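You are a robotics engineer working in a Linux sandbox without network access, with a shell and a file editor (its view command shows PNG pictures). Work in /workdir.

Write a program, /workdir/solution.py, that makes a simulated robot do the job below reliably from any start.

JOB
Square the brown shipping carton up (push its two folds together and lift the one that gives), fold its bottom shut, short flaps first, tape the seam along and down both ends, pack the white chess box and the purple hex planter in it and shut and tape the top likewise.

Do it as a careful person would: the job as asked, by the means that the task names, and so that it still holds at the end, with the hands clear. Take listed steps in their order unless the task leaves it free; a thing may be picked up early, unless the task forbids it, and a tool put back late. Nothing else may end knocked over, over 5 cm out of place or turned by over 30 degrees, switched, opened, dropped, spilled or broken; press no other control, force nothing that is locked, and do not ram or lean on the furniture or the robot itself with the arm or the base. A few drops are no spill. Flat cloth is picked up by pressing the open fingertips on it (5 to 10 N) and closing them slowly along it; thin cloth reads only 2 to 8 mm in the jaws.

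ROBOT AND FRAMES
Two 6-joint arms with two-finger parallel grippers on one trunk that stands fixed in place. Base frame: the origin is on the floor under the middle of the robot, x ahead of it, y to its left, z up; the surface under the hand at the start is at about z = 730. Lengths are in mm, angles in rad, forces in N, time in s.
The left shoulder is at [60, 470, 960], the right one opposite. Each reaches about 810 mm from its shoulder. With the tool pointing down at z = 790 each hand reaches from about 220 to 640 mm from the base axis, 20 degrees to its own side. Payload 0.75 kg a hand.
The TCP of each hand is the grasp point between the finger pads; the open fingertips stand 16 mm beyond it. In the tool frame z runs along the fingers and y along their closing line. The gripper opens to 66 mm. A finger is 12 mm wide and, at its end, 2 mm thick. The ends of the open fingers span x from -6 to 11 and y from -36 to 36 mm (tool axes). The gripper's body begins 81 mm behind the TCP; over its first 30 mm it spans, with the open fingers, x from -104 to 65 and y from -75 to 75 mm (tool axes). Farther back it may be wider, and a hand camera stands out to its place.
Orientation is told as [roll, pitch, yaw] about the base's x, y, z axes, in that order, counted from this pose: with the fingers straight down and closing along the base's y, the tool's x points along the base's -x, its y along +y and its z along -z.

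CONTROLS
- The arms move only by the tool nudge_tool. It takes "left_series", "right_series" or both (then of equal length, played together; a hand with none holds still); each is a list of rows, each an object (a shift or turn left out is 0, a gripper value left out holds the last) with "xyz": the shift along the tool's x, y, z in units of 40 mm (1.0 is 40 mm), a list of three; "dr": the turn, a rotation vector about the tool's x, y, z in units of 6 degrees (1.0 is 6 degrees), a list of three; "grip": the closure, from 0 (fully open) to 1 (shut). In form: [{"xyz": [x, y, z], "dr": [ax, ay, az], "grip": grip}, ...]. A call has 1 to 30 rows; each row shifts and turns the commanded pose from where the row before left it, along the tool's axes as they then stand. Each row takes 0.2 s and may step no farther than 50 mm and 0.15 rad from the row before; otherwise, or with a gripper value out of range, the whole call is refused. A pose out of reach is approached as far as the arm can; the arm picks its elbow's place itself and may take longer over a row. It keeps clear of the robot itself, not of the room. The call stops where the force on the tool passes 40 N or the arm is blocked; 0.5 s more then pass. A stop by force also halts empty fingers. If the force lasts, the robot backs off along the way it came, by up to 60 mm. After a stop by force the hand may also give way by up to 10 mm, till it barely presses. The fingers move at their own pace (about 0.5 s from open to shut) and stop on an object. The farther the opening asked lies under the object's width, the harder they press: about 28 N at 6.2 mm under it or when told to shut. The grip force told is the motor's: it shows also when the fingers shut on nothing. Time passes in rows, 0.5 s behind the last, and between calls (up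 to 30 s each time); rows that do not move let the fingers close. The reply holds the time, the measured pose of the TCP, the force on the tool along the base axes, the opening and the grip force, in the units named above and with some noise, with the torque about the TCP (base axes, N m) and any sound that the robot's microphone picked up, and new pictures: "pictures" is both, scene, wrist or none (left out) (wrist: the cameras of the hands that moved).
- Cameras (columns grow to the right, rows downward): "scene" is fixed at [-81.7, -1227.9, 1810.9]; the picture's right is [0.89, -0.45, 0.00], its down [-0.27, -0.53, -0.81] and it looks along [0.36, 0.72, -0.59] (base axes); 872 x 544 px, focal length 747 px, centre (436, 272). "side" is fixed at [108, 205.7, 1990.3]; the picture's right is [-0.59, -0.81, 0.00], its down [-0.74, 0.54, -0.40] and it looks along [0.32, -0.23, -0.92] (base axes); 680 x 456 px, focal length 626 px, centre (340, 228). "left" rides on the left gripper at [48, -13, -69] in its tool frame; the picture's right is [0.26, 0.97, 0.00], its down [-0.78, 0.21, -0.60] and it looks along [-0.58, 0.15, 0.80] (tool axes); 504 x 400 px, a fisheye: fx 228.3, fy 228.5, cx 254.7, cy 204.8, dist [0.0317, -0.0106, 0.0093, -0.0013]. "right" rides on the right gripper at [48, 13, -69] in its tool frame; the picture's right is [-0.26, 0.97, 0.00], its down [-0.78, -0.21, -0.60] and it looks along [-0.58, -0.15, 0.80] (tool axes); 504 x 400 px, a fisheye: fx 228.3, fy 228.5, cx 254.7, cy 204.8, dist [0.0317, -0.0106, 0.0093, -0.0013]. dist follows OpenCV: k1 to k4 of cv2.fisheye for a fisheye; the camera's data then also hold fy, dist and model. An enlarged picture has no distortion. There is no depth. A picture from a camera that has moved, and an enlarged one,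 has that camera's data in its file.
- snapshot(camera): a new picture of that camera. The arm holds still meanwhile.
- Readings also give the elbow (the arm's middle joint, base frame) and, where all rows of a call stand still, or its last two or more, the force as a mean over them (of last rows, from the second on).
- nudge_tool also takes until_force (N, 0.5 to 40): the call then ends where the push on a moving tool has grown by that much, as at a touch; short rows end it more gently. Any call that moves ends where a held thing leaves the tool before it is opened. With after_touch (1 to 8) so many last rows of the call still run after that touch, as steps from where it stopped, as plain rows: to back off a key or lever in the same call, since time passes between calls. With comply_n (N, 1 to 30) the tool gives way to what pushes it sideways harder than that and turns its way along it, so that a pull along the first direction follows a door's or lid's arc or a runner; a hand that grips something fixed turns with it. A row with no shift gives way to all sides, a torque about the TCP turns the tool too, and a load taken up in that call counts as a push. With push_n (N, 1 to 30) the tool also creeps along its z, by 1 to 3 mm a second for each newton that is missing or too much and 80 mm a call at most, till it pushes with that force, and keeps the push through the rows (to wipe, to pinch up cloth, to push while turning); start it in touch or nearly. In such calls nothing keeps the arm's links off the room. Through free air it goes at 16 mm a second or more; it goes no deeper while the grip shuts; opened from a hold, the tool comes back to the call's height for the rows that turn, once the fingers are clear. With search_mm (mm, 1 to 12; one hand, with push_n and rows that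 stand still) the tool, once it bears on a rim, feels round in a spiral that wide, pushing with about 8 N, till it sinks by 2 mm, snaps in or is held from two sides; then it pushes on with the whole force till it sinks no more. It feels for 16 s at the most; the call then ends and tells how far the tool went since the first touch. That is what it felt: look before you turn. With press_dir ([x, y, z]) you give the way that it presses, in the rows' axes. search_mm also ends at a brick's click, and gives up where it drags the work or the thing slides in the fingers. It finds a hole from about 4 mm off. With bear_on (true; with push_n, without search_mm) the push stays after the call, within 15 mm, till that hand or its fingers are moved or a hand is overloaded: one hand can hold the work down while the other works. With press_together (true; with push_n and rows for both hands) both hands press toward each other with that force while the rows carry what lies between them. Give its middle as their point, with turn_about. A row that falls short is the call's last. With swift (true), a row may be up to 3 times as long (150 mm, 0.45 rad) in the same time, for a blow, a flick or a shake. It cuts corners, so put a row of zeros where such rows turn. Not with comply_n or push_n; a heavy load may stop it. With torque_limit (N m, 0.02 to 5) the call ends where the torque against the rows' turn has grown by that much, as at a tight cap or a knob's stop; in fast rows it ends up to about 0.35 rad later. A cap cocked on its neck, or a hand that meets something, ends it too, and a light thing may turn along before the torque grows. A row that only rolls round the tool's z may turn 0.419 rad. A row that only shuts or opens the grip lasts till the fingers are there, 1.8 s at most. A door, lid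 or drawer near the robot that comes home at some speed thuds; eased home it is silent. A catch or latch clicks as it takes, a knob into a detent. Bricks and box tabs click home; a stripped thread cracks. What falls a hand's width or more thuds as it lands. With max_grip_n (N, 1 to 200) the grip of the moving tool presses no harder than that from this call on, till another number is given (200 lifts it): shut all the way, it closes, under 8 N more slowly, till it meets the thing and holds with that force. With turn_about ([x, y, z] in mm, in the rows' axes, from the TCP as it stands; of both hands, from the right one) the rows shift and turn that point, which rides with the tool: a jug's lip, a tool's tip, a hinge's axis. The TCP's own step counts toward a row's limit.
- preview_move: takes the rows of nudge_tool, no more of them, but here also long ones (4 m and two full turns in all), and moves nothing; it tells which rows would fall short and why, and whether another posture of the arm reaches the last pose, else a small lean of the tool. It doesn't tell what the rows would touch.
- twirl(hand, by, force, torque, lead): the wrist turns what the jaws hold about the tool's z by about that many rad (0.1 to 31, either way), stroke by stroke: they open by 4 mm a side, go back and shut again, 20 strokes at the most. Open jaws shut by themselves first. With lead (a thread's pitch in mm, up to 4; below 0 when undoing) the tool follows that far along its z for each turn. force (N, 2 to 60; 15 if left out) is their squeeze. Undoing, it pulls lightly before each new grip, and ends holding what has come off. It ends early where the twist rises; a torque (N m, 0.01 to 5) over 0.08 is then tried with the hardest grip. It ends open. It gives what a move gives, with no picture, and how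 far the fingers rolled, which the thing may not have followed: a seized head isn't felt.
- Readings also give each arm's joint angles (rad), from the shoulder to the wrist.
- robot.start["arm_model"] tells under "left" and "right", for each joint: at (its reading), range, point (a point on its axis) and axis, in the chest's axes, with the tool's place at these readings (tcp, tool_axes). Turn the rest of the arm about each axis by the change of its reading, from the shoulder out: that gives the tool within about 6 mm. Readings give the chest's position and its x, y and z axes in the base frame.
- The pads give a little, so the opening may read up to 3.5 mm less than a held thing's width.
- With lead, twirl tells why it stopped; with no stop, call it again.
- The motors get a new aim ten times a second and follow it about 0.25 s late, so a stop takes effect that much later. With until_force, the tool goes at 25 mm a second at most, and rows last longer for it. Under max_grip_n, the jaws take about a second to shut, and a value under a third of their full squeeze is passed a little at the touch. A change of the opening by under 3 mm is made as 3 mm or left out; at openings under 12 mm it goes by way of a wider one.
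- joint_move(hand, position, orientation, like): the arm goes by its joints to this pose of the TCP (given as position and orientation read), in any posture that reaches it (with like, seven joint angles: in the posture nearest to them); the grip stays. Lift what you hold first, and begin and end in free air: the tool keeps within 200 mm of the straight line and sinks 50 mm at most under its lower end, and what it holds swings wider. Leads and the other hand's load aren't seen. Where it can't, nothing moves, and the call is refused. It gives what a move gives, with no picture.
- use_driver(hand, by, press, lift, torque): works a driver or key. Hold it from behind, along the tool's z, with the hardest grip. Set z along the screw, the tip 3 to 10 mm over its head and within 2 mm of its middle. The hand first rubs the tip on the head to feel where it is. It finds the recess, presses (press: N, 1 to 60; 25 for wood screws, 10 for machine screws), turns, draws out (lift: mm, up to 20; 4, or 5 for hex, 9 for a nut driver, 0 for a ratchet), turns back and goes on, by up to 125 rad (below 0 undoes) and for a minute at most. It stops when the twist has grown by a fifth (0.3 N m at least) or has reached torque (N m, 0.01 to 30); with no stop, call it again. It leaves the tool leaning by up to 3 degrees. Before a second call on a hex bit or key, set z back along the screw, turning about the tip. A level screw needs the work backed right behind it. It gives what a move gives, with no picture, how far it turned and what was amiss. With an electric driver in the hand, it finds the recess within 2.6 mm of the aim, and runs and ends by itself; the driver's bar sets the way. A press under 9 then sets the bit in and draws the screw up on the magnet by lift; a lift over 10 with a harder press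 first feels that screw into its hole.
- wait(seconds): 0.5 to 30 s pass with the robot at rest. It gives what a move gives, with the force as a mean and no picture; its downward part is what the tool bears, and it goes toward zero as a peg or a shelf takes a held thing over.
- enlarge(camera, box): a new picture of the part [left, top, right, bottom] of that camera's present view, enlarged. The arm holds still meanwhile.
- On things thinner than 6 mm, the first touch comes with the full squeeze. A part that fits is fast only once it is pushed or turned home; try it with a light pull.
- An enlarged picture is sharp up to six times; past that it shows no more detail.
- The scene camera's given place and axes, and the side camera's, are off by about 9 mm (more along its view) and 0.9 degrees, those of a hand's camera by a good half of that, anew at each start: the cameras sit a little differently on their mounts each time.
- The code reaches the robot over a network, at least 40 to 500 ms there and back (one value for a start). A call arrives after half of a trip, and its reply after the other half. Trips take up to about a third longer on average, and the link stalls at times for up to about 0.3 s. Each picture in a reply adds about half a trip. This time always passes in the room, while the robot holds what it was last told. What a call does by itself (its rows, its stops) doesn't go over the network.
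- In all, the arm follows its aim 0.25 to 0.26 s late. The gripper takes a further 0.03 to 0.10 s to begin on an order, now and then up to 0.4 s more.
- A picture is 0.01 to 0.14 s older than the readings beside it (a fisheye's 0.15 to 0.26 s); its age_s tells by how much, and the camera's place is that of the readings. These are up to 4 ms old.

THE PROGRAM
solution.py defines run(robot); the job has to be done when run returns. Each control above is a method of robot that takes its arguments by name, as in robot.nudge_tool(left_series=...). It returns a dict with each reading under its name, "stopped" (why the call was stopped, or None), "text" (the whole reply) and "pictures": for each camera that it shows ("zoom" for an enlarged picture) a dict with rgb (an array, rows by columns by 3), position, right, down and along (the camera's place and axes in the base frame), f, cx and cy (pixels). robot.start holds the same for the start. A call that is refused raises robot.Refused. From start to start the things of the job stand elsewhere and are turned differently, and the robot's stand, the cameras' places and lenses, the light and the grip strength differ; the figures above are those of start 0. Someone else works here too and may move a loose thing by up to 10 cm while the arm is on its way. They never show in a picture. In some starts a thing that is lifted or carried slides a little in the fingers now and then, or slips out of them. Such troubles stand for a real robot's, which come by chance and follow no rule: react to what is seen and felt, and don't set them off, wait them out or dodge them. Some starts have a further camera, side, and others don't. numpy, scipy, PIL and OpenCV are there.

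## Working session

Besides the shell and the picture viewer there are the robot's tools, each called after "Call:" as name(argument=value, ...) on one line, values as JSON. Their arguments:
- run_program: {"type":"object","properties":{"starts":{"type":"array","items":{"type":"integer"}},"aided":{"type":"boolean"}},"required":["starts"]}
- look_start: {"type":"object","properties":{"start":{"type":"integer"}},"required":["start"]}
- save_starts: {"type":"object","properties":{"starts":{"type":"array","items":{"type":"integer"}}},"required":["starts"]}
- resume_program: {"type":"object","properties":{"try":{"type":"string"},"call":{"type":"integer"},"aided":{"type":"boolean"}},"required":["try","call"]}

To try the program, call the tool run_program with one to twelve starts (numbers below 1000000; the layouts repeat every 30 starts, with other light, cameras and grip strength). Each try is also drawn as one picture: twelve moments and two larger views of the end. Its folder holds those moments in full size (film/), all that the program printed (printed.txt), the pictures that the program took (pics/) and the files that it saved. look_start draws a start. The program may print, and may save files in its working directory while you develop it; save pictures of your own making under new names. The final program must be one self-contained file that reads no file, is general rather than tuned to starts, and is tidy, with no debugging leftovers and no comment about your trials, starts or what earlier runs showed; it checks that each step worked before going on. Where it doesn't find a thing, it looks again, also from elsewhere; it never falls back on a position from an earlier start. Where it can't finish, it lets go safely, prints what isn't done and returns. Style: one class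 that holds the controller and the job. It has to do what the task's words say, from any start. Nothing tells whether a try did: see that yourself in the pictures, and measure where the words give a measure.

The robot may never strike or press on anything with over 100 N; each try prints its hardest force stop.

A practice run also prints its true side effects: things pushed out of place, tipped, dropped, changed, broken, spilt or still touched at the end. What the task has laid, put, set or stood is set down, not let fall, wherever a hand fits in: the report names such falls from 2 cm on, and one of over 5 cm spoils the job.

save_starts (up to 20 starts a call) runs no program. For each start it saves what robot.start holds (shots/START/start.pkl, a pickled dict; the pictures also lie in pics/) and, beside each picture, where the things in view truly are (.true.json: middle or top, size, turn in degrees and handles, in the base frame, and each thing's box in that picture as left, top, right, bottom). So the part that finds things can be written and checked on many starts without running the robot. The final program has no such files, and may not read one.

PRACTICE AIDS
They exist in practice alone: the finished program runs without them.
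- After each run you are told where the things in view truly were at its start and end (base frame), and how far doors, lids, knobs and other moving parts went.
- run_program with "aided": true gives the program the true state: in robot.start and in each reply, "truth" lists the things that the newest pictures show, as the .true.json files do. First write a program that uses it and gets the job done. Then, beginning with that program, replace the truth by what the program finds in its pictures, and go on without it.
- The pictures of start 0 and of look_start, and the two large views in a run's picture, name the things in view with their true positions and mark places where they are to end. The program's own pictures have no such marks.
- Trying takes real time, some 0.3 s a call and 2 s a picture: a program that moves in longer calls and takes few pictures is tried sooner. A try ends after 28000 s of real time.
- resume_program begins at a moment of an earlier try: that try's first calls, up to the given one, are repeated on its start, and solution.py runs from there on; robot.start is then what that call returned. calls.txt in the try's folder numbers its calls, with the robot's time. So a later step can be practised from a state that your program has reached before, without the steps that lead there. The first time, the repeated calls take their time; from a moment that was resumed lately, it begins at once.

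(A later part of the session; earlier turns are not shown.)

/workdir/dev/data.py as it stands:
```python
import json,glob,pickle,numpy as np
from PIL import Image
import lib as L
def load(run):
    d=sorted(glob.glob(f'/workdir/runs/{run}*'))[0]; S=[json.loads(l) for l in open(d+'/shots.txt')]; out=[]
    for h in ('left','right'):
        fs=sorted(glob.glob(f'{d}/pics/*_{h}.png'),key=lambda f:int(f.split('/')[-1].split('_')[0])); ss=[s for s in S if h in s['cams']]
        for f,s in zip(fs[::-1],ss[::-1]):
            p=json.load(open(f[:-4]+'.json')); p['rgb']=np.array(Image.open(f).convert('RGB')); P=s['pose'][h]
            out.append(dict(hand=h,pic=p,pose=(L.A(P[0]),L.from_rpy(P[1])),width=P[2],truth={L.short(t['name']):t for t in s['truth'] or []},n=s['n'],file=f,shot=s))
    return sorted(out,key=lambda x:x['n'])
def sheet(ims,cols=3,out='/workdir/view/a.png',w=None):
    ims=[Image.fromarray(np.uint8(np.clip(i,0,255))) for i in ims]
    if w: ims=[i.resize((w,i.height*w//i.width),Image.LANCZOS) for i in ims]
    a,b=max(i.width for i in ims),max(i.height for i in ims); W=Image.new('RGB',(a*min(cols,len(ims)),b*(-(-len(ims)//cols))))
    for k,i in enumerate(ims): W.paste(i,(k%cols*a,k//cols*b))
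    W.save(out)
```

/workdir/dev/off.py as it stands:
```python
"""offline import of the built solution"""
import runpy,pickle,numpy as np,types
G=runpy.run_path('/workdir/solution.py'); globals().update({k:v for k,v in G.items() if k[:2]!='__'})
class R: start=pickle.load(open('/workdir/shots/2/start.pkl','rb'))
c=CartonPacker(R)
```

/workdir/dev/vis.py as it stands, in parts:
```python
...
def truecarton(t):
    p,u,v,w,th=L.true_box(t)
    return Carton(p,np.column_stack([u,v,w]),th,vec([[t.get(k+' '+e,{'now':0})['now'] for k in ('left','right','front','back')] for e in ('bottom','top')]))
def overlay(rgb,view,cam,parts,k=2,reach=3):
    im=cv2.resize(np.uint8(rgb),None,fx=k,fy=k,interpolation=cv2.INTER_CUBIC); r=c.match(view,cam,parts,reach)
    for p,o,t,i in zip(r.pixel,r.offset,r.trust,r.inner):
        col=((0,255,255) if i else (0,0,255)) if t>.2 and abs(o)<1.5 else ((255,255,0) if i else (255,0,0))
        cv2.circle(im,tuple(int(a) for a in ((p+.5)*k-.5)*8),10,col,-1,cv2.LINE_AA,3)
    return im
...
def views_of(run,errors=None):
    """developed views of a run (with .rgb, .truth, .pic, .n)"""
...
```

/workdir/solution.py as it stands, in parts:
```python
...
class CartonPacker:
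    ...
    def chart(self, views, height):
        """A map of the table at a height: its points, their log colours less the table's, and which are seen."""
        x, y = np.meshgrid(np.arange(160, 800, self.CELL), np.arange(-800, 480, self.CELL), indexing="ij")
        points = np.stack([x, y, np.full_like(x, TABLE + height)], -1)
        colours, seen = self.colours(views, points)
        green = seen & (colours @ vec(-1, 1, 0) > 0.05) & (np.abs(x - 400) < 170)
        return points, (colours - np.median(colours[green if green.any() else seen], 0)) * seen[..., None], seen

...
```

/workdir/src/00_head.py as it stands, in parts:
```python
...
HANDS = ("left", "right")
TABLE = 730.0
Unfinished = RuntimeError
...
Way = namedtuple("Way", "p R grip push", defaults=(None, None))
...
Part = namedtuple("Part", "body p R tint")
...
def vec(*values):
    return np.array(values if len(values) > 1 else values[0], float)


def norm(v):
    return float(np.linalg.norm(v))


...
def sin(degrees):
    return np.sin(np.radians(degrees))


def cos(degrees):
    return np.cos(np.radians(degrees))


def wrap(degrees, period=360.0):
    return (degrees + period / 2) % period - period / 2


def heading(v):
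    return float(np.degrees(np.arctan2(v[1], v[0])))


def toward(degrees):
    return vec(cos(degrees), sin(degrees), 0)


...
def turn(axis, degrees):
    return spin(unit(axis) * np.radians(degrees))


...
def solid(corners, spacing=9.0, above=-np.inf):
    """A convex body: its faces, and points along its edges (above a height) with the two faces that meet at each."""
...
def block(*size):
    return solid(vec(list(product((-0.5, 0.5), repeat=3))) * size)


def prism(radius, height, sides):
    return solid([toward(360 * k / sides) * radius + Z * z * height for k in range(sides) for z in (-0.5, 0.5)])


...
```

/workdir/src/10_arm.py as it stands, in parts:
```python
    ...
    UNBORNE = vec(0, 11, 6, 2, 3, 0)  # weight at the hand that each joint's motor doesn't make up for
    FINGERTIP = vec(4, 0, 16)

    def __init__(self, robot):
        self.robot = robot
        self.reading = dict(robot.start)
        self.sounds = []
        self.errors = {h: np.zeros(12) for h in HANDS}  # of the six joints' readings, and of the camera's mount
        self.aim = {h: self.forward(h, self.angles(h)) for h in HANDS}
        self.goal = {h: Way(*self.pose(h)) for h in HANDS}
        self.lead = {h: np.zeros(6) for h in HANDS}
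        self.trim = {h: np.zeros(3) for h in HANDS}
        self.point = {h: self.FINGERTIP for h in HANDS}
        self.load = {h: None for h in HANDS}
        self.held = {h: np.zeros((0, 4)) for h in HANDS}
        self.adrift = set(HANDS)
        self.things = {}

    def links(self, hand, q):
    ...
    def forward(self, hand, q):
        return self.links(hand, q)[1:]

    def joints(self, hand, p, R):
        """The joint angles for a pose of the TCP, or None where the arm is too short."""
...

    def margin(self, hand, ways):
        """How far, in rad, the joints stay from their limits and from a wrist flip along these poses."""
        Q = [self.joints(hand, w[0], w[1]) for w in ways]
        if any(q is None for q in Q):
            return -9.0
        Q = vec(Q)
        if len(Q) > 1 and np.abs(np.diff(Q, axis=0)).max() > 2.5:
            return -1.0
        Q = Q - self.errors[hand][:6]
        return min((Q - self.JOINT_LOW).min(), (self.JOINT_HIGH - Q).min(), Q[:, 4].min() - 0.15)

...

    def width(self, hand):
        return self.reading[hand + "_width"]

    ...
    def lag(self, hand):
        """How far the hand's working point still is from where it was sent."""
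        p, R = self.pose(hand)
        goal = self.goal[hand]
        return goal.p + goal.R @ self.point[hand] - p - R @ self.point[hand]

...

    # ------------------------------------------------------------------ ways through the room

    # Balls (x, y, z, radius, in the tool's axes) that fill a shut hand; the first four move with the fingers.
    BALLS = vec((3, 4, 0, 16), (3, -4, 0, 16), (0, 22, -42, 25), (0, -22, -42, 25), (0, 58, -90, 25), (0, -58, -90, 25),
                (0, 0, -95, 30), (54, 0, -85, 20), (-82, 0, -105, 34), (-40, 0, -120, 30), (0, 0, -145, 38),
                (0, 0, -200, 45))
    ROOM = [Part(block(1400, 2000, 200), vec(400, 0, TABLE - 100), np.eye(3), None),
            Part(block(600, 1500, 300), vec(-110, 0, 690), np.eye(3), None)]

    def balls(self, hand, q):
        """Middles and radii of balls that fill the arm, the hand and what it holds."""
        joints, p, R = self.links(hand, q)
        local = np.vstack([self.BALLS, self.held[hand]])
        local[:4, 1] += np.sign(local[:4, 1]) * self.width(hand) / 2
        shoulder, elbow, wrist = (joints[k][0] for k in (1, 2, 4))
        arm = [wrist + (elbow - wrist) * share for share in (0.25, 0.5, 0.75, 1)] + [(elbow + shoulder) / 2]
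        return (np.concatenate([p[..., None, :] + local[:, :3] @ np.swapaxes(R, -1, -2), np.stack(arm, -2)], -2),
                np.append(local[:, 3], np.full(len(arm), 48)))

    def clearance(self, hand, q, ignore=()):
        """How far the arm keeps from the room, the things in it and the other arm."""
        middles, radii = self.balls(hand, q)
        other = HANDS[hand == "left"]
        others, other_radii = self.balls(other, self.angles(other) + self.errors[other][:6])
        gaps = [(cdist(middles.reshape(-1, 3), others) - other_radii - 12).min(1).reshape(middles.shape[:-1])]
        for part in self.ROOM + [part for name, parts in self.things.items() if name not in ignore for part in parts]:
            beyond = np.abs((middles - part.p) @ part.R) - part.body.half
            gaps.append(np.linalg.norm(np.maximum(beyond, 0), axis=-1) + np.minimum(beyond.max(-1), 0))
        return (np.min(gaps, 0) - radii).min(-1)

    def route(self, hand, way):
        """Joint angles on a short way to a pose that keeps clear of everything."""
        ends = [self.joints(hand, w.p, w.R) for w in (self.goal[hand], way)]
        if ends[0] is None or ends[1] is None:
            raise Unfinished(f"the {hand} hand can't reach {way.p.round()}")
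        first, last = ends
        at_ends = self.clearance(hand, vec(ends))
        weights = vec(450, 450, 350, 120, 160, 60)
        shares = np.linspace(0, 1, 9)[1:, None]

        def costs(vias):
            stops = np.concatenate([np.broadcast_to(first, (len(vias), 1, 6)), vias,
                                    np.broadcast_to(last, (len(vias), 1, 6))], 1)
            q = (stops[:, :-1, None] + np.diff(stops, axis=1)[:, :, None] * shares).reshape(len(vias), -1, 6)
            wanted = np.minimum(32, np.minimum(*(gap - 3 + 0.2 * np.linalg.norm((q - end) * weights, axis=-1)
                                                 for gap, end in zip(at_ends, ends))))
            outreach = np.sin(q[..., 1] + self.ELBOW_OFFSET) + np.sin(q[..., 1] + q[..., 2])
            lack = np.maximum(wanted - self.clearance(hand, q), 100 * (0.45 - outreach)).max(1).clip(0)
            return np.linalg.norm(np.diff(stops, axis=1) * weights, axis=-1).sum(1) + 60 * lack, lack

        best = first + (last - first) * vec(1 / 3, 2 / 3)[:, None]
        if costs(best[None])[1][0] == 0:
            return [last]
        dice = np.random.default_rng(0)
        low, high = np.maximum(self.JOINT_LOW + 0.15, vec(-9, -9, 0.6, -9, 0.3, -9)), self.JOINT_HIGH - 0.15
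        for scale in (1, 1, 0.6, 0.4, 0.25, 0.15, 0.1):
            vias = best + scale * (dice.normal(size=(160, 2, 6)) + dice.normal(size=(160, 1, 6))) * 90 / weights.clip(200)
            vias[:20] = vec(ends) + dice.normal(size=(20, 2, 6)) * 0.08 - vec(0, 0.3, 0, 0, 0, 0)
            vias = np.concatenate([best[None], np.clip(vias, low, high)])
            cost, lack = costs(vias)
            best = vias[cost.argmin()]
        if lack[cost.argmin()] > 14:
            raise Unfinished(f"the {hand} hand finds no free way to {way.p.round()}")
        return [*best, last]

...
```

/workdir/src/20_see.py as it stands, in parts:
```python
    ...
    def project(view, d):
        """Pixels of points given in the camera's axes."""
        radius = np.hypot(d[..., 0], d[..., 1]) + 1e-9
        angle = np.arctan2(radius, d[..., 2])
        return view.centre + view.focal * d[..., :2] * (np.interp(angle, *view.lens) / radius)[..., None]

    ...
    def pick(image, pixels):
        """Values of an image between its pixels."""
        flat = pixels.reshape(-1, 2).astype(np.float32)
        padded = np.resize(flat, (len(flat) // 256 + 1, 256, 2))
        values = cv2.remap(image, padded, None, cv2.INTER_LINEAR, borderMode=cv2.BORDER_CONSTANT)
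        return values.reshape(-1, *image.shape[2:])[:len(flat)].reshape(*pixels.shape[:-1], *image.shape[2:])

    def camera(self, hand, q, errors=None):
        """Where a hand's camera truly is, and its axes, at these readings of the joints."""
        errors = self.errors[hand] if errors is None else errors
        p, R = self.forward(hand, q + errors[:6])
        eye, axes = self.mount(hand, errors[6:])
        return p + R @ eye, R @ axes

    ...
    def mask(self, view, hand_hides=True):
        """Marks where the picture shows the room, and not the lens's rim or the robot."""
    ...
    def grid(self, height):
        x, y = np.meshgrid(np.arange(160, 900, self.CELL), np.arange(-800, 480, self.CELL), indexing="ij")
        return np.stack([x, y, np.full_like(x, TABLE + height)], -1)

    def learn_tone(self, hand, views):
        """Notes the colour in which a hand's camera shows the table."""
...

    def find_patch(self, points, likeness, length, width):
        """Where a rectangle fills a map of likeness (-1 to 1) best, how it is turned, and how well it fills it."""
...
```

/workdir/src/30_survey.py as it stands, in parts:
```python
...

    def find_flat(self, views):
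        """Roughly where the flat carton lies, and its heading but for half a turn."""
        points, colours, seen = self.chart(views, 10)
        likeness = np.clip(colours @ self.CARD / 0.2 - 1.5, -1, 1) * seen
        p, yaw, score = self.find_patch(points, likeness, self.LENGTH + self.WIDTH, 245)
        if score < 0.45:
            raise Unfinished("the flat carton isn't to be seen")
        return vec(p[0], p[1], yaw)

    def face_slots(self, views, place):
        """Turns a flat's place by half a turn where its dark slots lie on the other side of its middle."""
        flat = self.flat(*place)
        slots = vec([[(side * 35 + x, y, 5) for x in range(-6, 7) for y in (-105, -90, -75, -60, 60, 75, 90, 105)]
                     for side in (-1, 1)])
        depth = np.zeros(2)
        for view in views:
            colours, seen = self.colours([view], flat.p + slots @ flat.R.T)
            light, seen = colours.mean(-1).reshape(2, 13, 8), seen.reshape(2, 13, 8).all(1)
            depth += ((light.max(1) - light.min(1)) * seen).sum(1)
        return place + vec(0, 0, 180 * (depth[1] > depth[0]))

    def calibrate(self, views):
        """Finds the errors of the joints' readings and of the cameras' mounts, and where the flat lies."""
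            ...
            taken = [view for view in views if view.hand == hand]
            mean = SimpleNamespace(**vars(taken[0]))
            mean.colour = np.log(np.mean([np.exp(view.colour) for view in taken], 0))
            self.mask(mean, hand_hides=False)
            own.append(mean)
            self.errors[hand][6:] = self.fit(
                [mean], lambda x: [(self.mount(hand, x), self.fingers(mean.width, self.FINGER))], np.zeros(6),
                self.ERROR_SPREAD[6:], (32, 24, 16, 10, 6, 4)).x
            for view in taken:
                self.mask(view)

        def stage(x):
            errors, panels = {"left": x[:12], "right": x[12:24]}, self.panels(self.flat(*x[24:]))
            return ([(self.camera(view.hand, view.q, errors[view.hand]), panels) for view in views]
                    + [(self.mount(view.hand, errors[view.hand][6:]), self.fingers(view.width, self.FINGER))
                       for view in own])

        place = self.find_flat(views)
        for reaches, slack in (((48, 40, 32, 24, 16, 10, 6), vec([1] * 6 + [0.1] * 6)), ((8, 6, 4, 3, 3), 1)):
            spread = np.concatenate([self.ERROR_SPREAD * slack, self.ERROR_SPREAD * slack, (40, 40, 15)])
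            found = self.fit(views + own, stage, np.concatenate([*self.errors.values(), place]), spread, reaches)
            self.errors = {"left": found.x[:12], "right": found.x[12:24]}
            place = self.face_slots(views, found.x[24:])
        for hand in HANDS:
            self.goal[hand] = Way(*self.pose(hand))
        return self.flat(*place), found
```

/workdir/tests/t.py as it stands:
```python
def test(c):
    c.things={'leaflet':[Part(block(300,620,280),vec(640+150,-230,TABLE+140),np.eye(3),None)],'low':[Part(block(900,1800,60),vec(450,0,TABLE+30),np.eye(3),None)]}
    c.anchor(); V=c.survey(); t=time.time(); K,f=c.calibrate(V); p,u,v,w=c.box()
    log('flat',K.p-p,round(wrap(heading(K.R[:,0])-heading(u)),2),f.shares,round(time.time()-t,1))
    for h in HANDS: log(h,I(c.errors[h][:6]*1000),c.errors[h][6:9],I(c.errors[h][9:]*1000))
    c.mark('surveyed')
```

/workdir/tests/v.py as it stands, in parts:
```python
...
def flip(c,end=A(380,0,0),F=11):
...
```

```bash
cd /workdir; python3 - <<'E'
s=open('src/10_arm.py').read()
a=s.index('    def margin(self'); b=s.index('    def width(self')
s=s[:a]+'''    def spare(self, hand, q):
        """How far, in rad, these joint angles stay from their limits, from a straight elbow and from a wrist flip."""
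        q = q - self.errors[hand][:6]
        return min((q - self.JOINT_LOW).min(), (self.JOINT_HIGH - q).min(), q[..., 4].min() - 0.15, q[..., 2].min() - 0.4)

    def margin(self, hand, ways):
        """What the joints have to spare along these poses."""
        Q = [self.joints(hand, w[0], w[1]) for w in ways]
        if any(q is None for q in Q):
            return -9.0
        return -1.0 if len(Q) > 1 and np.abs(np.diff(Q, axis=0)).max() > 2.0 else self.spare(hand, vec(Q))

    def choose(self, hand, plans, ignore=None):
        """Of (cost, poses) plans, the poses that are cheapest once joint limits and nearby things are counted."""
        best = (np.inf, None)
        for cost, ways in sorted(plans, key=lambda plan: plan[0]):
            margin = self.margin(hand, ways) if cost < best[0] else -1
            if margin > 0.02:
                cost += 200 * max(0, 0.2 - margin)
                if ignore is not None:
                    gap = self.clearance(hand, vec([self.joints(hand, w.p, w.R) for w in ways]), ignore).min()
                    cost += 3 * max(0, 12 - gap)
                best = min(best, (cost, ways), key=lambda plan: plan[0])
        if best[1] is None:
            raise Unfinished(f"the {hand} hand has no posture for the next move")
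        return best[1]

    def angles(self, hand):
        return np.delete(vec(self.reading[hand + "_joint angles"]), 2)

    def true_angles(self, hand):
        return self.angles(hand) + self.errors[hand][:6]

    def pose(self, hand):
        """Where the TCP truly is, by the readings and their known errors."""
        return self.forward(hand, self.true_angles(hand))

    def tip(self, hand):
        p, R = self.pose(hand)
        return p + R @ self.point[hand]

'''+s[b:]
s=s.replace('''        p, R = self.pose(hand)
        goal = self.goal[hand]
        return goal.p + goal.R @ self.point[hand] - p - R @ self.point[hand]''','''        return self.goal[hand].p + self.goal[hand].R @ self.point[hand] - self.tip(hand)''')
s=s.replace('''    FINGERTIP = vec(4, 0, 16)
''','''    EFFORT = vec(450, 450, 350, 120, 160, 60)  # mm of way that a rad of each joint counts as
    FINGERTIP = vec(4, 0, 16)
''')
s=s.replace('''        self.things = {}
''','''        self.tone = {h: np.zeros(3) for h in HANDS}
        self.things = {}
        self.places = {}
        self.carton = None
        self.dice = np.random.default_rng(0)
''')
s=s.replace('def balls(self, hand, q):','def balls(self, hand, q, with_load=True):').replace('np.vstack([self.BALLS, self.held[hand]])','np.vstack([self.BALLS, self.held[hand][:None if with_load else 0]])')
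s=s.replace('self.balls(other, self.angles(other) + self.errors[other][:6])','self.balls(other, self.true_angles(other))')
s=s.replace('        weights = vec(450, 450, 350, 120, 160, 60)\n','').replace('* weights,','* self.EFFORT,').replace('/ weights.clip(200)','/ self.EFFORT.clip(200)')
s=s.replace('        dice = np.random.default_rng(0)\n','        dice = self.dice\n')
s=s.replace('''        for part in self.ROOM + [part for name, parts in self.things.items() if name not in ignore for part in parts]:''','''        for part in (part for name, parts in {**self.ROOM, **self.things}.items() if name not in ignore for part in parts):''')
a=s.index('    ROOM = ['); b=s.index('    def balls')
s=s[:a]+'''    ROOM = {"table": [Part(block(1400, 2000, 200), vec(400, 0, TABLE - 100), np.eye(3), None)],
            "platform": [Part(block(600, 1500, 300), vec(-110, 0, 690), np.eye(3), None)]}

'''+s[b:]
s=s.replace("\n\n\n    # ------------------------------------------------------------------ ways","\n\n    # ------------------------------------------------------------------ ways")
open('src/10_arm.py','w').write(s)

s=open('src/30_survey.py').read()
s=s.replace('''        points, colours, seen = self.chart(views, 10)
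''','''        points = self.grid(10)
        colours, seen = self.colours(views, points)
''')
s=s.replace('''            for view in taken:
                self.mask(view)
''','''            for view in taken:
                self.mask(view)
            self.learn_tone(hand, taken)
''')
open('src/30_survey.py','w').write(s)
E
cat > src/25_shapes.py <<'E'

    # ------------------------------------------------------------------ the things

    LENGTH, WIDTH, FLAP, PLY = 210.0, 140.0, 72.0, 3.8
    WALLS = {WIDTH: block(WIDTH + 2, 93.2, PLY), LENGTH: block(LENGTH + 2, 101, PLY)}
    FLAPS = {WIDTH: block(WIDTH - 4.5, FLAP, PLY), LENGTH: block(LENGTH - 4.5, FLAP, PLY)}
    SHAPES = {
        "chess box": [Part(block(120, 52, 37), Z * 18.5, np.eye(3), WHITE),
                      Part(block(37, 52, 1), vec(-41.5, 0, 37.5), np.eye(3), BLACK)],
        "planter": [Part(solid([toward(60 * k) * r + Z * z for k in range(6) for r, z in ((22, -21), (28, 21))], 6.0),
                         Z * 21, np.eye(3), PURPLE)],
        "tape gun": [Part(prism(54, 48, 24), Z * 27, np.eye(3), ORANGE), Part(prism(37, 2, 16), Z * 52, np.eye(3), BLUE),
                     Part(block(134, 25, 30), vec(-119, -28, 29), np.eye(3), BLUE),
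                     Part(prism(11.5, 50, 8), vec(106, -58, 27), np.eye(3), BLACK)]}

    def hinges(self, carton):
        """For each wall its middle, the way outward, its length and half its height."""
        u, v, w = carton.R.T
        d, n = u * cos(carton.angle) + w * sin(carton.angle), w * cos(carton.angle) - u * sin(carton.angle)
        return [(carton.p + shift + out * self.PLY / 2, out, length, half) for shift, out, length, half in (
            (-u * self.LENGTH / 2, n, self.WIDTH, 46.6), (u * self.LENGTH / 2, -n, self.WIDTH, 46.6),
            (-d * self.WIDTH / 2, -w, self.LENGTH, 50.5), (d * self.WIDTH / 2, w, self.LENGTH, 50.5))]

    def panels(self, carton):
        v, parts = carton.R[:, 1], []
        for (middle, out, length, half), folded in zip(self.hinges(carton), np.transpose(carton.flaps)):
            along = np.cross(v, out)
            parts.append(Part(self.WALLS[length], middle, np.column_stack([along, v, out]), self.CARD))
            for end, angle in zip((-v, v), folded):
                reach, face = end * cos(angle) - out * sin(angle), out * cos(angle) + end * sin(angle)
                parts.append(Part(self.FLAPS[length], middle + end * half + reach * self.FLAP / 2,
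                                  np.column_stack([along, reach, face]), self.CARD))
        return parts

    def placed(self, name, p, R):
        return [part._replace(p=p + R @ part.p, R=R @ part.R) for part in self.SHAPES[name]]
E
cat > /tmp/a.py <<'E'
exec(open('dev/vis.py').read())
import glob
for d in sorted(glob.glob('runs/066_*')):
    run=d.split('/')[1]; V=views_of(run); c.errors={h:np.zeros(12) for h in HANDS}; c.tone={h:np.zeros(3) for h in HANDS}
    K,f=c.calibrate(V); T={}
    for v in V: T.update(v.truth)
    pickle.dump((c.errors,c.tone,K.p,K.R,T),open(f'/tmp/cal_{run}.pkl','wb'))
    out=run
    def col(nm,loc):
        t=T[nm]; R=turn(Z,t['yaw']); P=vec([vec(t['centre'])+R@(vec(loc)+(a,b,0)) for a in (-4,0,4) for b in (-4,0,4)])
        cc,seen=c.colours(V,P); return np.median(cc,0)
    print(run,round(f.share,2),c.tone['left'],'W',col('white chess box',(45,0,19)),col('white chess box',(-52,18,19)),'P',col('purple hex planter',(0,0,15)),'B',col('blue tape gun',(-93,-18,15)),'O',col('blue tape gun',(75,10,22)),'C',np.median(c.colours(V,K.p+vec([(a,b,4) for a in (-40,0,40) for b in (-40,0,40)]))[0],0))
E
tools/build tests/t.py; python3 /tmp/a.py
```

```text
815 solution.py
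066_start0 0.98 [4.77 4.97 4.9 ] W [0.78 0.58 0.66] [-0.28 -0.4  -0.26] P [-1.18 -1.86 -1.07] B [-0.44 -0.15  0.34] O [ 0.45 -0.01 -0.29] C [ 0.47  0.09 -0.09]
066_start14 0.99 [4.68 4.91 4.85] W [0.65 0.45 0.54] [-0.2  -0.18 -0.15] P [-1.13 -1.86 -0.75] B [-0.34 -0.06  0.43] O [ 0.5   0.03 -0.33] C [ 0.48  0.1  -0.07]
066_start19 0.99 [5.04 5.23 5.13] W [0.56 0.38 0.47] [0.43 0.25 0.36] P [-1.29 -2.1  -1.05] B [-0.22 -0.04  0.41] O [0.55 0.27 0.31] C [ 0.45  0.09 -0.09]
066_start2 0.99 [4.87 5.02 4.91] W [0.72 0.57 0.67] [0.62 0.45 0.56] P [-1.29 -1.96 -1.08] B [-0.49 -0.19  0.27] O [0.3  0.01 0.04] C [ 0.45  0.08 -0.12]
066_start22 0.96 [4.95 5.18 5.14] W [0.51 0.33 0.42] [-0.39 -0.51 -0.36] P [-1.22 -2.13 -0.91] B [-0.27 -0.23  0.09] O [0.37 0.08 0.17] C [ 0.38  0.02 -0.16]
066_start23 0.98 [4.6  4.84 4.77] W [0.88 0.66 0.76] [ 0.15 -0.05  0.12] P [-1.12 -1.8  -0.89] B [-0.27 -0.06  0.42] O [0.2  0.13 0.46] C [ 0.48  0.07 -0.1 ]
```

```bash
cd /workdir; cat >> src/25_shapes.py <<'E'

    # What each thing is first found by: a patch's colour, its middle in the thing's axes, and its size.
    MARKS = {"carton": ((0.46, 0.08, -0.1), (0, 0, 10), (350, 245)),
             "chess box": ((0.68, 0.5, 0.58), (18, 0, 34), (88, 54)),
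             "planter": ((-1.2, -1.9, -1.0), (0, 0, 28), (50, 50)),
             "tape gun": ((-0.35, -0.1, 0.4), (-120, -28, 40), (130, 28))}

    def spot(self, name, views, near=None):
        """The rough places (x, y, yaw) in which a thing may lie, going by the patch of its colour."""
        colour, middle, size = map(vec, self.MARKS[name])
        points = self.grid(middle[2])
        colours, seen = self.colours(views, points)
        metric = np.eye(3) - 0.65 / 3
        likeness = np.clip(3 - 5 * np.linalg.norm((colours - colour) @ metric, axis=-1) / norm(colour @ metric), -1, 1)
        if near is not None:
            seen &= np.linalg.norm((points - near)[..., :2], axis=-1) < 170 + size[0]
        p, yaw, score = self.find_patch(points, likeness * seen, *size)
        yaws = (yaw, yaw + 20, yaw + 40) if name == "planter" else (yaw, yaw + 180)
        return [vec(*(p - turn(Z, a) @ middle)[:2], a) for a in yaws if score > 0.3]

    def locate(self, name, views, near=None):
        """Notes where a thing stands on the table; tells whether the pictures show it."""
        cameras = [self.camera(view.hand, view.q) for view in views]

        def stage(x):
            parts = self.placed(name, vec(x[0], x[1], TABLE), turn(Z, x[2]))
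            return [(camera, parts) for camera in cameras]

        found = max((self.fit(views, stage, guess, vec(12, 12, 12), (12, 8, 5, 3))
                     for guess in self.spot(name, views, near)), key=lambda f: f.count, default=None)
        if found is None or found.share < 0.55 or found.count < 15:
            return False
        self.note(name, vec(found.x[0], found.x[1], TABLE), turn(Z, found.x[2]))
        return True

    def note(self, name, p, R):
        self.places[name], self.things[name] = Way(p, R), self.placed(name, p, R)
E
python3 - <<'E'
s=open('/workdir/src/30_survey.py').read()
a=s.index('    def find_flat'); b=s.index('    def face_slots')
s=s[:a]+s[b:]
s=s.replace('''        place = self.find_flat(views)
''','''        places = self.spot("carton", views)
        if not places:
            raise Unfinished("the flat carton isn't to be seen")
        place = places[0]
''')
open('/workdir/src/30_survey.py','w').write(s)
E
cat > /tmp/a.py <<'E'
exec(open('dev/vis.py').read())
import glob,time
FULL={'chess box':'white chess box','planter':'purple hex planter','tape gun':'blue tape gun'}
ims=[]
of=c.fit
def fit(*a,**k):
    f=of(*a,**k); F.append(f); return f
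c.fit=fit
for d in sorted(glob.glob('runs/066_*')):
    run=d.split('/')[1]; V=views_of(run); c.errors,c.tone,Kp,KR,T=pickle.load(open(f'/tmp/cal_{run}.pkl','rb'))
    for v in V: c.mask(v)
    off=Kp-truecarton(T).p; out=f'{run} off{off}'
    for nm,full in FULL.items():
        F=[]; t0=time.time(); ok=c.locate(nm,V); t=T[full]; R=turn(Z,t['yaw']); p=vec(t['centre'])+(R@vec(29.7,9.6,0) if nm=='tape gun' else 0)
        if ok: out+=f" |{(c.places[nm].p-p-off)[:2].round(1)} {wrap(heading(c.places[nm].R[:,0])-t['yaw'],60 if nm=='planter' else 180):.1f}"
        out+=f" {[(int(f.count),round(float(f.share),2)) for f in F]}"
        if ok and run[-2:] in ('t0','14'):
            S=[]
            for v in V:
                eye,ax=c.camera(v.hand,v.q); dd=vec(t['centre'])-eye; px=c.project(v,dd@ax)
                if c.pick(v.clear,px[None])[0]>.9: S.append((norm(dd),px,v))
            for dist,px,v in sorted(S,key=lambda s:s[0])[:2]:
                r=int((190 if 'gun' in nm else 90)*228/dist)*3; im=overlay(v.rgb,v,c.camera(v.hand,v.q),c.things[nm],3)
                ims.append(cv2.resize(cv2.getRectSubPix(im,(2*r,2*r),tuple(map(float,px*3))),(300,300),interpolation=cv2.INTER_AREA))
    print(out,round(time.time()-t0,1))
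sheet(ims,4)
E
tools/build tests/t.py; python3 /tmp/a.py
```

```text
845 solution.py
066_start0 off[-1.08 -2.91  0.05] |[ 2.9 -0.9] -0.3 [(116, 0.34), (215, 0.75)] |[ 2.8 -0.4] 24.5 [(73, 0.51), (102, 0.71), (101, 0.7)] |[ 6.6 -1.9] -1.0 [(824, 0.69), (302, 0.29)] 0.3
066_start14 off[-6.51  1.1  -0.04] |[-1.4 -0.8] 0.5 [(241, 0.42), (410, 0.84)] |[-1. -0.] 25.0 [(176, 0.74), (172, 0.72), (149, 0.63)] |[10.5 -0.1] 0.7 [(656, 0.65), (299, 0.31)] 0.3
066_start19 off[-7.41 -0.47  0.03] |[-0.7  0.2] 0.3 [(263, 0.75), (119, 0.38)] |[-1.   3.2] -22.7 [(103, 0.65), (117, 0.76), (124, 0.79)] |[10.5 -1.4] -1.0 [(788, 0.69), (266, 0.28)] 0.3
066_start2 off[-0.06  8.16  0.05] |[-3.   0.9] 1.1 [(92, 0.33), (187, 0.87)] |[-7.   1.5] -25.7 [(59, 0.88), (56, 0.84), (61, 0.9)] |[12.2  1.1] 0.4 [(228, 0.27), (726, 0.72)] 0.3
066_start22 off[ 2.58 -3.96  0.03] |[ 2.4 -1.1] -0.6 [(229, 0.85), (112, 0.45)] |[0.  0.5] -13.3 [(77, 0.71), (63, 0.61), (77, 0.73)] |[ 3.7 -8. ] -1.4 [(279, 0.23), (851, 0.73)] 0.3
066_start23 off[2.61 1.17 0.05] |[ 1.2 -0.4] -0.0 [(182, 0.38), (274, 0.71)] |[ 0.  -1.2] 27.8 [(138, 0.73), (110, 0.59), (131, 0.7)] |[ 9.2 -3. ] -1.3 [(333, 0.34), (815, 0.68)] 0.3
```

View /workdir/view/a.png

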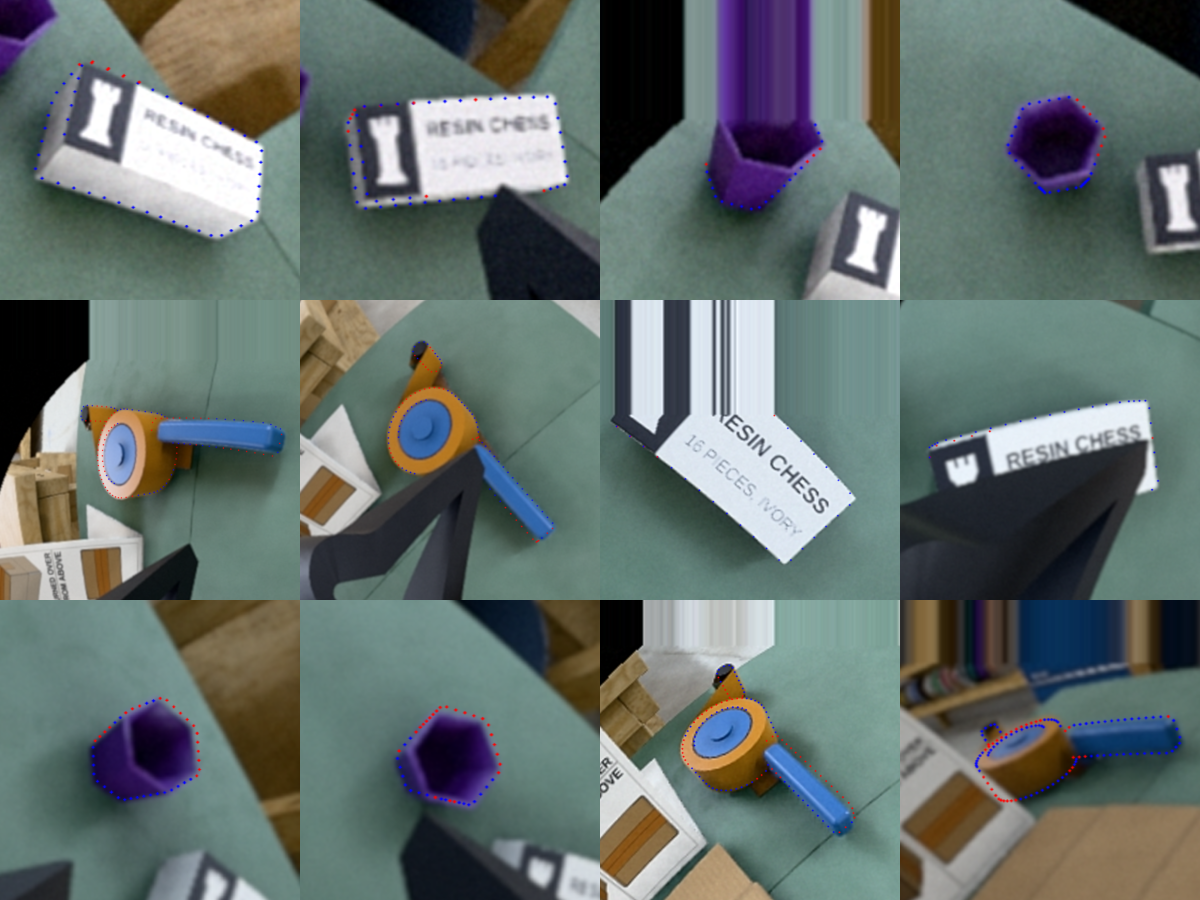

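```bash
cd /workdir; cat > /tmp/a.py <<'E'
exec(open('dev/vis.py').read())
import glob,time
FULL={'chess box':'white chess box','planter':'purple hex planter','tape gun':'blue tape gun'}
D=[]
for d in sorted(glob.glob('runs/066_*')):
    run=d.split('/')[1]; V=views_of(run); c.errors,c.tone,Kp,KR,T=pickle.load(open(f'/tmp/cal_{run}.pkl','rb'))
    for v in V: c.mask(v)
    P={}
    for nm in FULL: c.locate(nm,V); P[nm]=c.places[nm]
    D.append((V,[c.camera(v.hand,v.q) for v in V],P,T,Kp-truecarton(T).p))
def dims(nm,make,d0,spread):
    d=vec(d0); X0=np.concatenate([[*P[nm].p[:2],heading(P[nm].R[:,0])] for V,C,P,T,o in D])
    sel=[[k for k,cam in enumerate(C) if norm(cam[0]-P[nm].p)<430] for V,C,P,T,o in D]
    views=[D[i][0][k] for i,s in enumerate(sel) for k in s]
    for it in range(5):
        base=make(d); bodies=[(f(*s)) for f,s,p,t in base]
        def stage(x):
            out=[]; now=make(x[:len(d)])
            for i,s in enumerate(sel):
                a=x[len(d)+3*i:][:3]; R=turn(Z,a[2]); p=vec(a[0],a[1],TABLE)
                parts=[Part(b,p+R@vec(n[2]),R@np.diag(sc(n[0],n[1])/sc(o[0],o[1])),n[3]) for b,n,o in zip(bodies,now,base)]
                out+=[(D[i][1][k],parts) for k in s]
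            return out
        f=c.fit(views,stage,np.r_[d,X0],np.r_[spread,[5,5,8]*len(D)],(4,)); d=f.x[:len(d)]; X0=f.x[len(d):]
    print(nm,d.round(1),f.doubt[:len(d)].round(1),round(f.share,2))
    for i,(V,C,P,T,o) in enumerate(D):
        t=T[FULL[nm]]; a=X0[3*i:][:3]; print('   ',((vec(a[0],a[1],0)-vec(t['centre'])-o)@turn(Z,a[2]))[:2].round(1),round(wrap(a[2]-t['yaw'],60),1),end='')
    print(); return f.share
def sc(f,s): return vec(s) if f is block else vec(s[0],s[0],s[1])
for rb in (.72,.8,.88):
    hexa=lambda r,h:solid([toward(60*k)*q+Z*z for k in range(6) for q,z in ((r*rb,-h/2),(r,h/2))],6.)
    dims('planter',lambda d:[(hexa,(d[0],d[1]),(0,0,d[1]/2),c.PURPLE)],(27,42),(2,2))
dims('chess box',lambda d:[(block,(d[0],d[1],d[2]-1),(0,0,d[2]/2-.5),c.WHITE),(block,(d[3],d[4],1),(d[5],0,d[2]-.5),c.BLACK)],(120,52,38,37,52,-41.5),[2]*6)
p24=lambda r,h:prism(r,h,24); p16=lambda r,h:prism(r,h,16); p8=lambda r,h:prism(r,h,8)
dims('tape gun',lambda d:[(p24,(d[0],d[2]-d[1]),(0,0,(d[1]+d[2])/2),c.ORANGE),(p16,(d[3],2),(0,0,d[4]),c.BLUE),(block,(d[5]-d[6],d[7],d[9]-d[8]),((d[5]+d[6])/2,d[10],(d[8]+d[9])/2),c.BLUE),(p8,(d[11],d[13]-d[12]),(d[14],d[15],(d[12]+d[13])/2),c.BLACK)],
  (54,3,51,37,52,-52,-186,25,14,44,-28,11.5,2,52,106,-58),[2,3,3,3,3,3,3,2,3,3,3,1.5,3,3,3,3])
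E
python3 /tmp/a.py
```

```text
planter [26.7 41.5] [0.3 0.9] 0.93
    [-1.  -1.6] 28.1    [-3.1  3.8] 28.1    [-1.5  0.9] 29.9    [-0.9  6.9] -28.4    [-0.7 -1.9] -20.6    [-1.   0.1] 29.1
planter [26.  41.6] [0.3 0.9] 0.93
    [-0.6 -2.6] 29.2    [-2.7  3. ] 29.2    [0.1 0.6] -26.5    [-0.2  6.1] -28.3    [ 0.1 -0.8] -21.7    [-0.7 -0.1] 28.1
planter [25.2 41.6] [0.3 1. ] 0.91
    [ 0.1 -3.4] -28.2    [-2.5  1.5] 27.2    [1.  0.7] -25.7    [0.7 5.1] -26.3    [0.6 0.1] -25.9    [ 0.1 -0.6] 28.1
chess box [120.9  52.8  38.3  33.8  49.7 -42.6] [0.4 0.3 0.3 1.5 0.7 0.8] 0.82
    [2.4 1.6] -0.5    [-0.1 -1.9] 0.7    [-0.7  0.7] 0.2    [-3.4 -1.7] 1.2    [ 1.2 -2. ] -1.0    [0.4 0.7] -0.2
tape gun [  53.5    3.4   56.7   36.4   52.1  -56.8 -188.    22.5   13.9   41.5  -25.3   13.9   -0.7   53.9  102.1  -56.5] [0.3 1.1 0.9 3.  3.  1.3 1.  0.4 1.5 1.2 0.6 0.5 2.5 1.5 2.  0.7] 0.73
    [34.6  7.7] 0.5    [40.3  9.4] 0.7    [40.   8.3] 0.3    [40.2 12.9] 0.8    [33.3  2.4] -0.1    [37.1  7.9] 0.1
```

```bash
cd /workdir; python3 - <<'E'
s=open('/tmp/a.py').read()
a=s.index('for rb in'); b=s.index('p24=')
s=s[:a]+s[b:]
s=s.replace("(p16,(d[3],2),(0,0,d[4]),c.BLUE)","(p16,(d[3],2),(0,0,d[2]+1),c.BLUE)").replace("(54,3,51,37,52,-52,-186,25,14,44,-28,11.5,2,52,106,-58)","(53.5,4,55,37,52,-56,-188,23,14,42,-25.5,13,1,54,103,-57)")
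open('/tmp/a.py','w').write(s)
E
python3 /tmp/a.py; python3 - <<'E'
import pickle
T=pickle.load(open('/workdir/dev/truths.pkl','rb'))
print([T[s]['blue tape gun'] for s in (4,9)])
E
```

```text
tape gun [  53.7    3.    55.3   32.7   52.   -57.6 -188.9   22.5   14.1   41.6  -25.4   13.9   -0.5   54.1  101.   -56.7] [0.3 1.1 0.9 0.8 3.  1.3 1.  0.4 1.5 1.2 0.6 0.5 2.5 1.6 2.  0.7] 0.73
    [35.6  7.9] 0.5    [40.3  9.4] 0.7    [40.7  8.5] 0.3    [40.5 13. ] 0.8    [33.9  2.6] -0.1    [38.1  8.1] 0.0
[{'name': 'blue tape gun', 'centre': [580.0, -558.0, 759.0], 'size': [307.0, 125.0, 58.0], 'yaw': -1.0, 'tilt': 0, 'foot_top_z': [730.0, 788.0], 'handles': [[487.0, -573.0, 759.0]]}, {'name': 'blue tape gun', 'centre': [637.0, -548.0, 759.0], 'size': [307.0, 125.0, 58.0], 'yaw': -17.0, 'tilt': 0, 'foot_top_z': [730.0, 788.0], 'handles': [[543.0, -538.0, 759.0]], 'box': [-14, 156, 9, 194]}]
```

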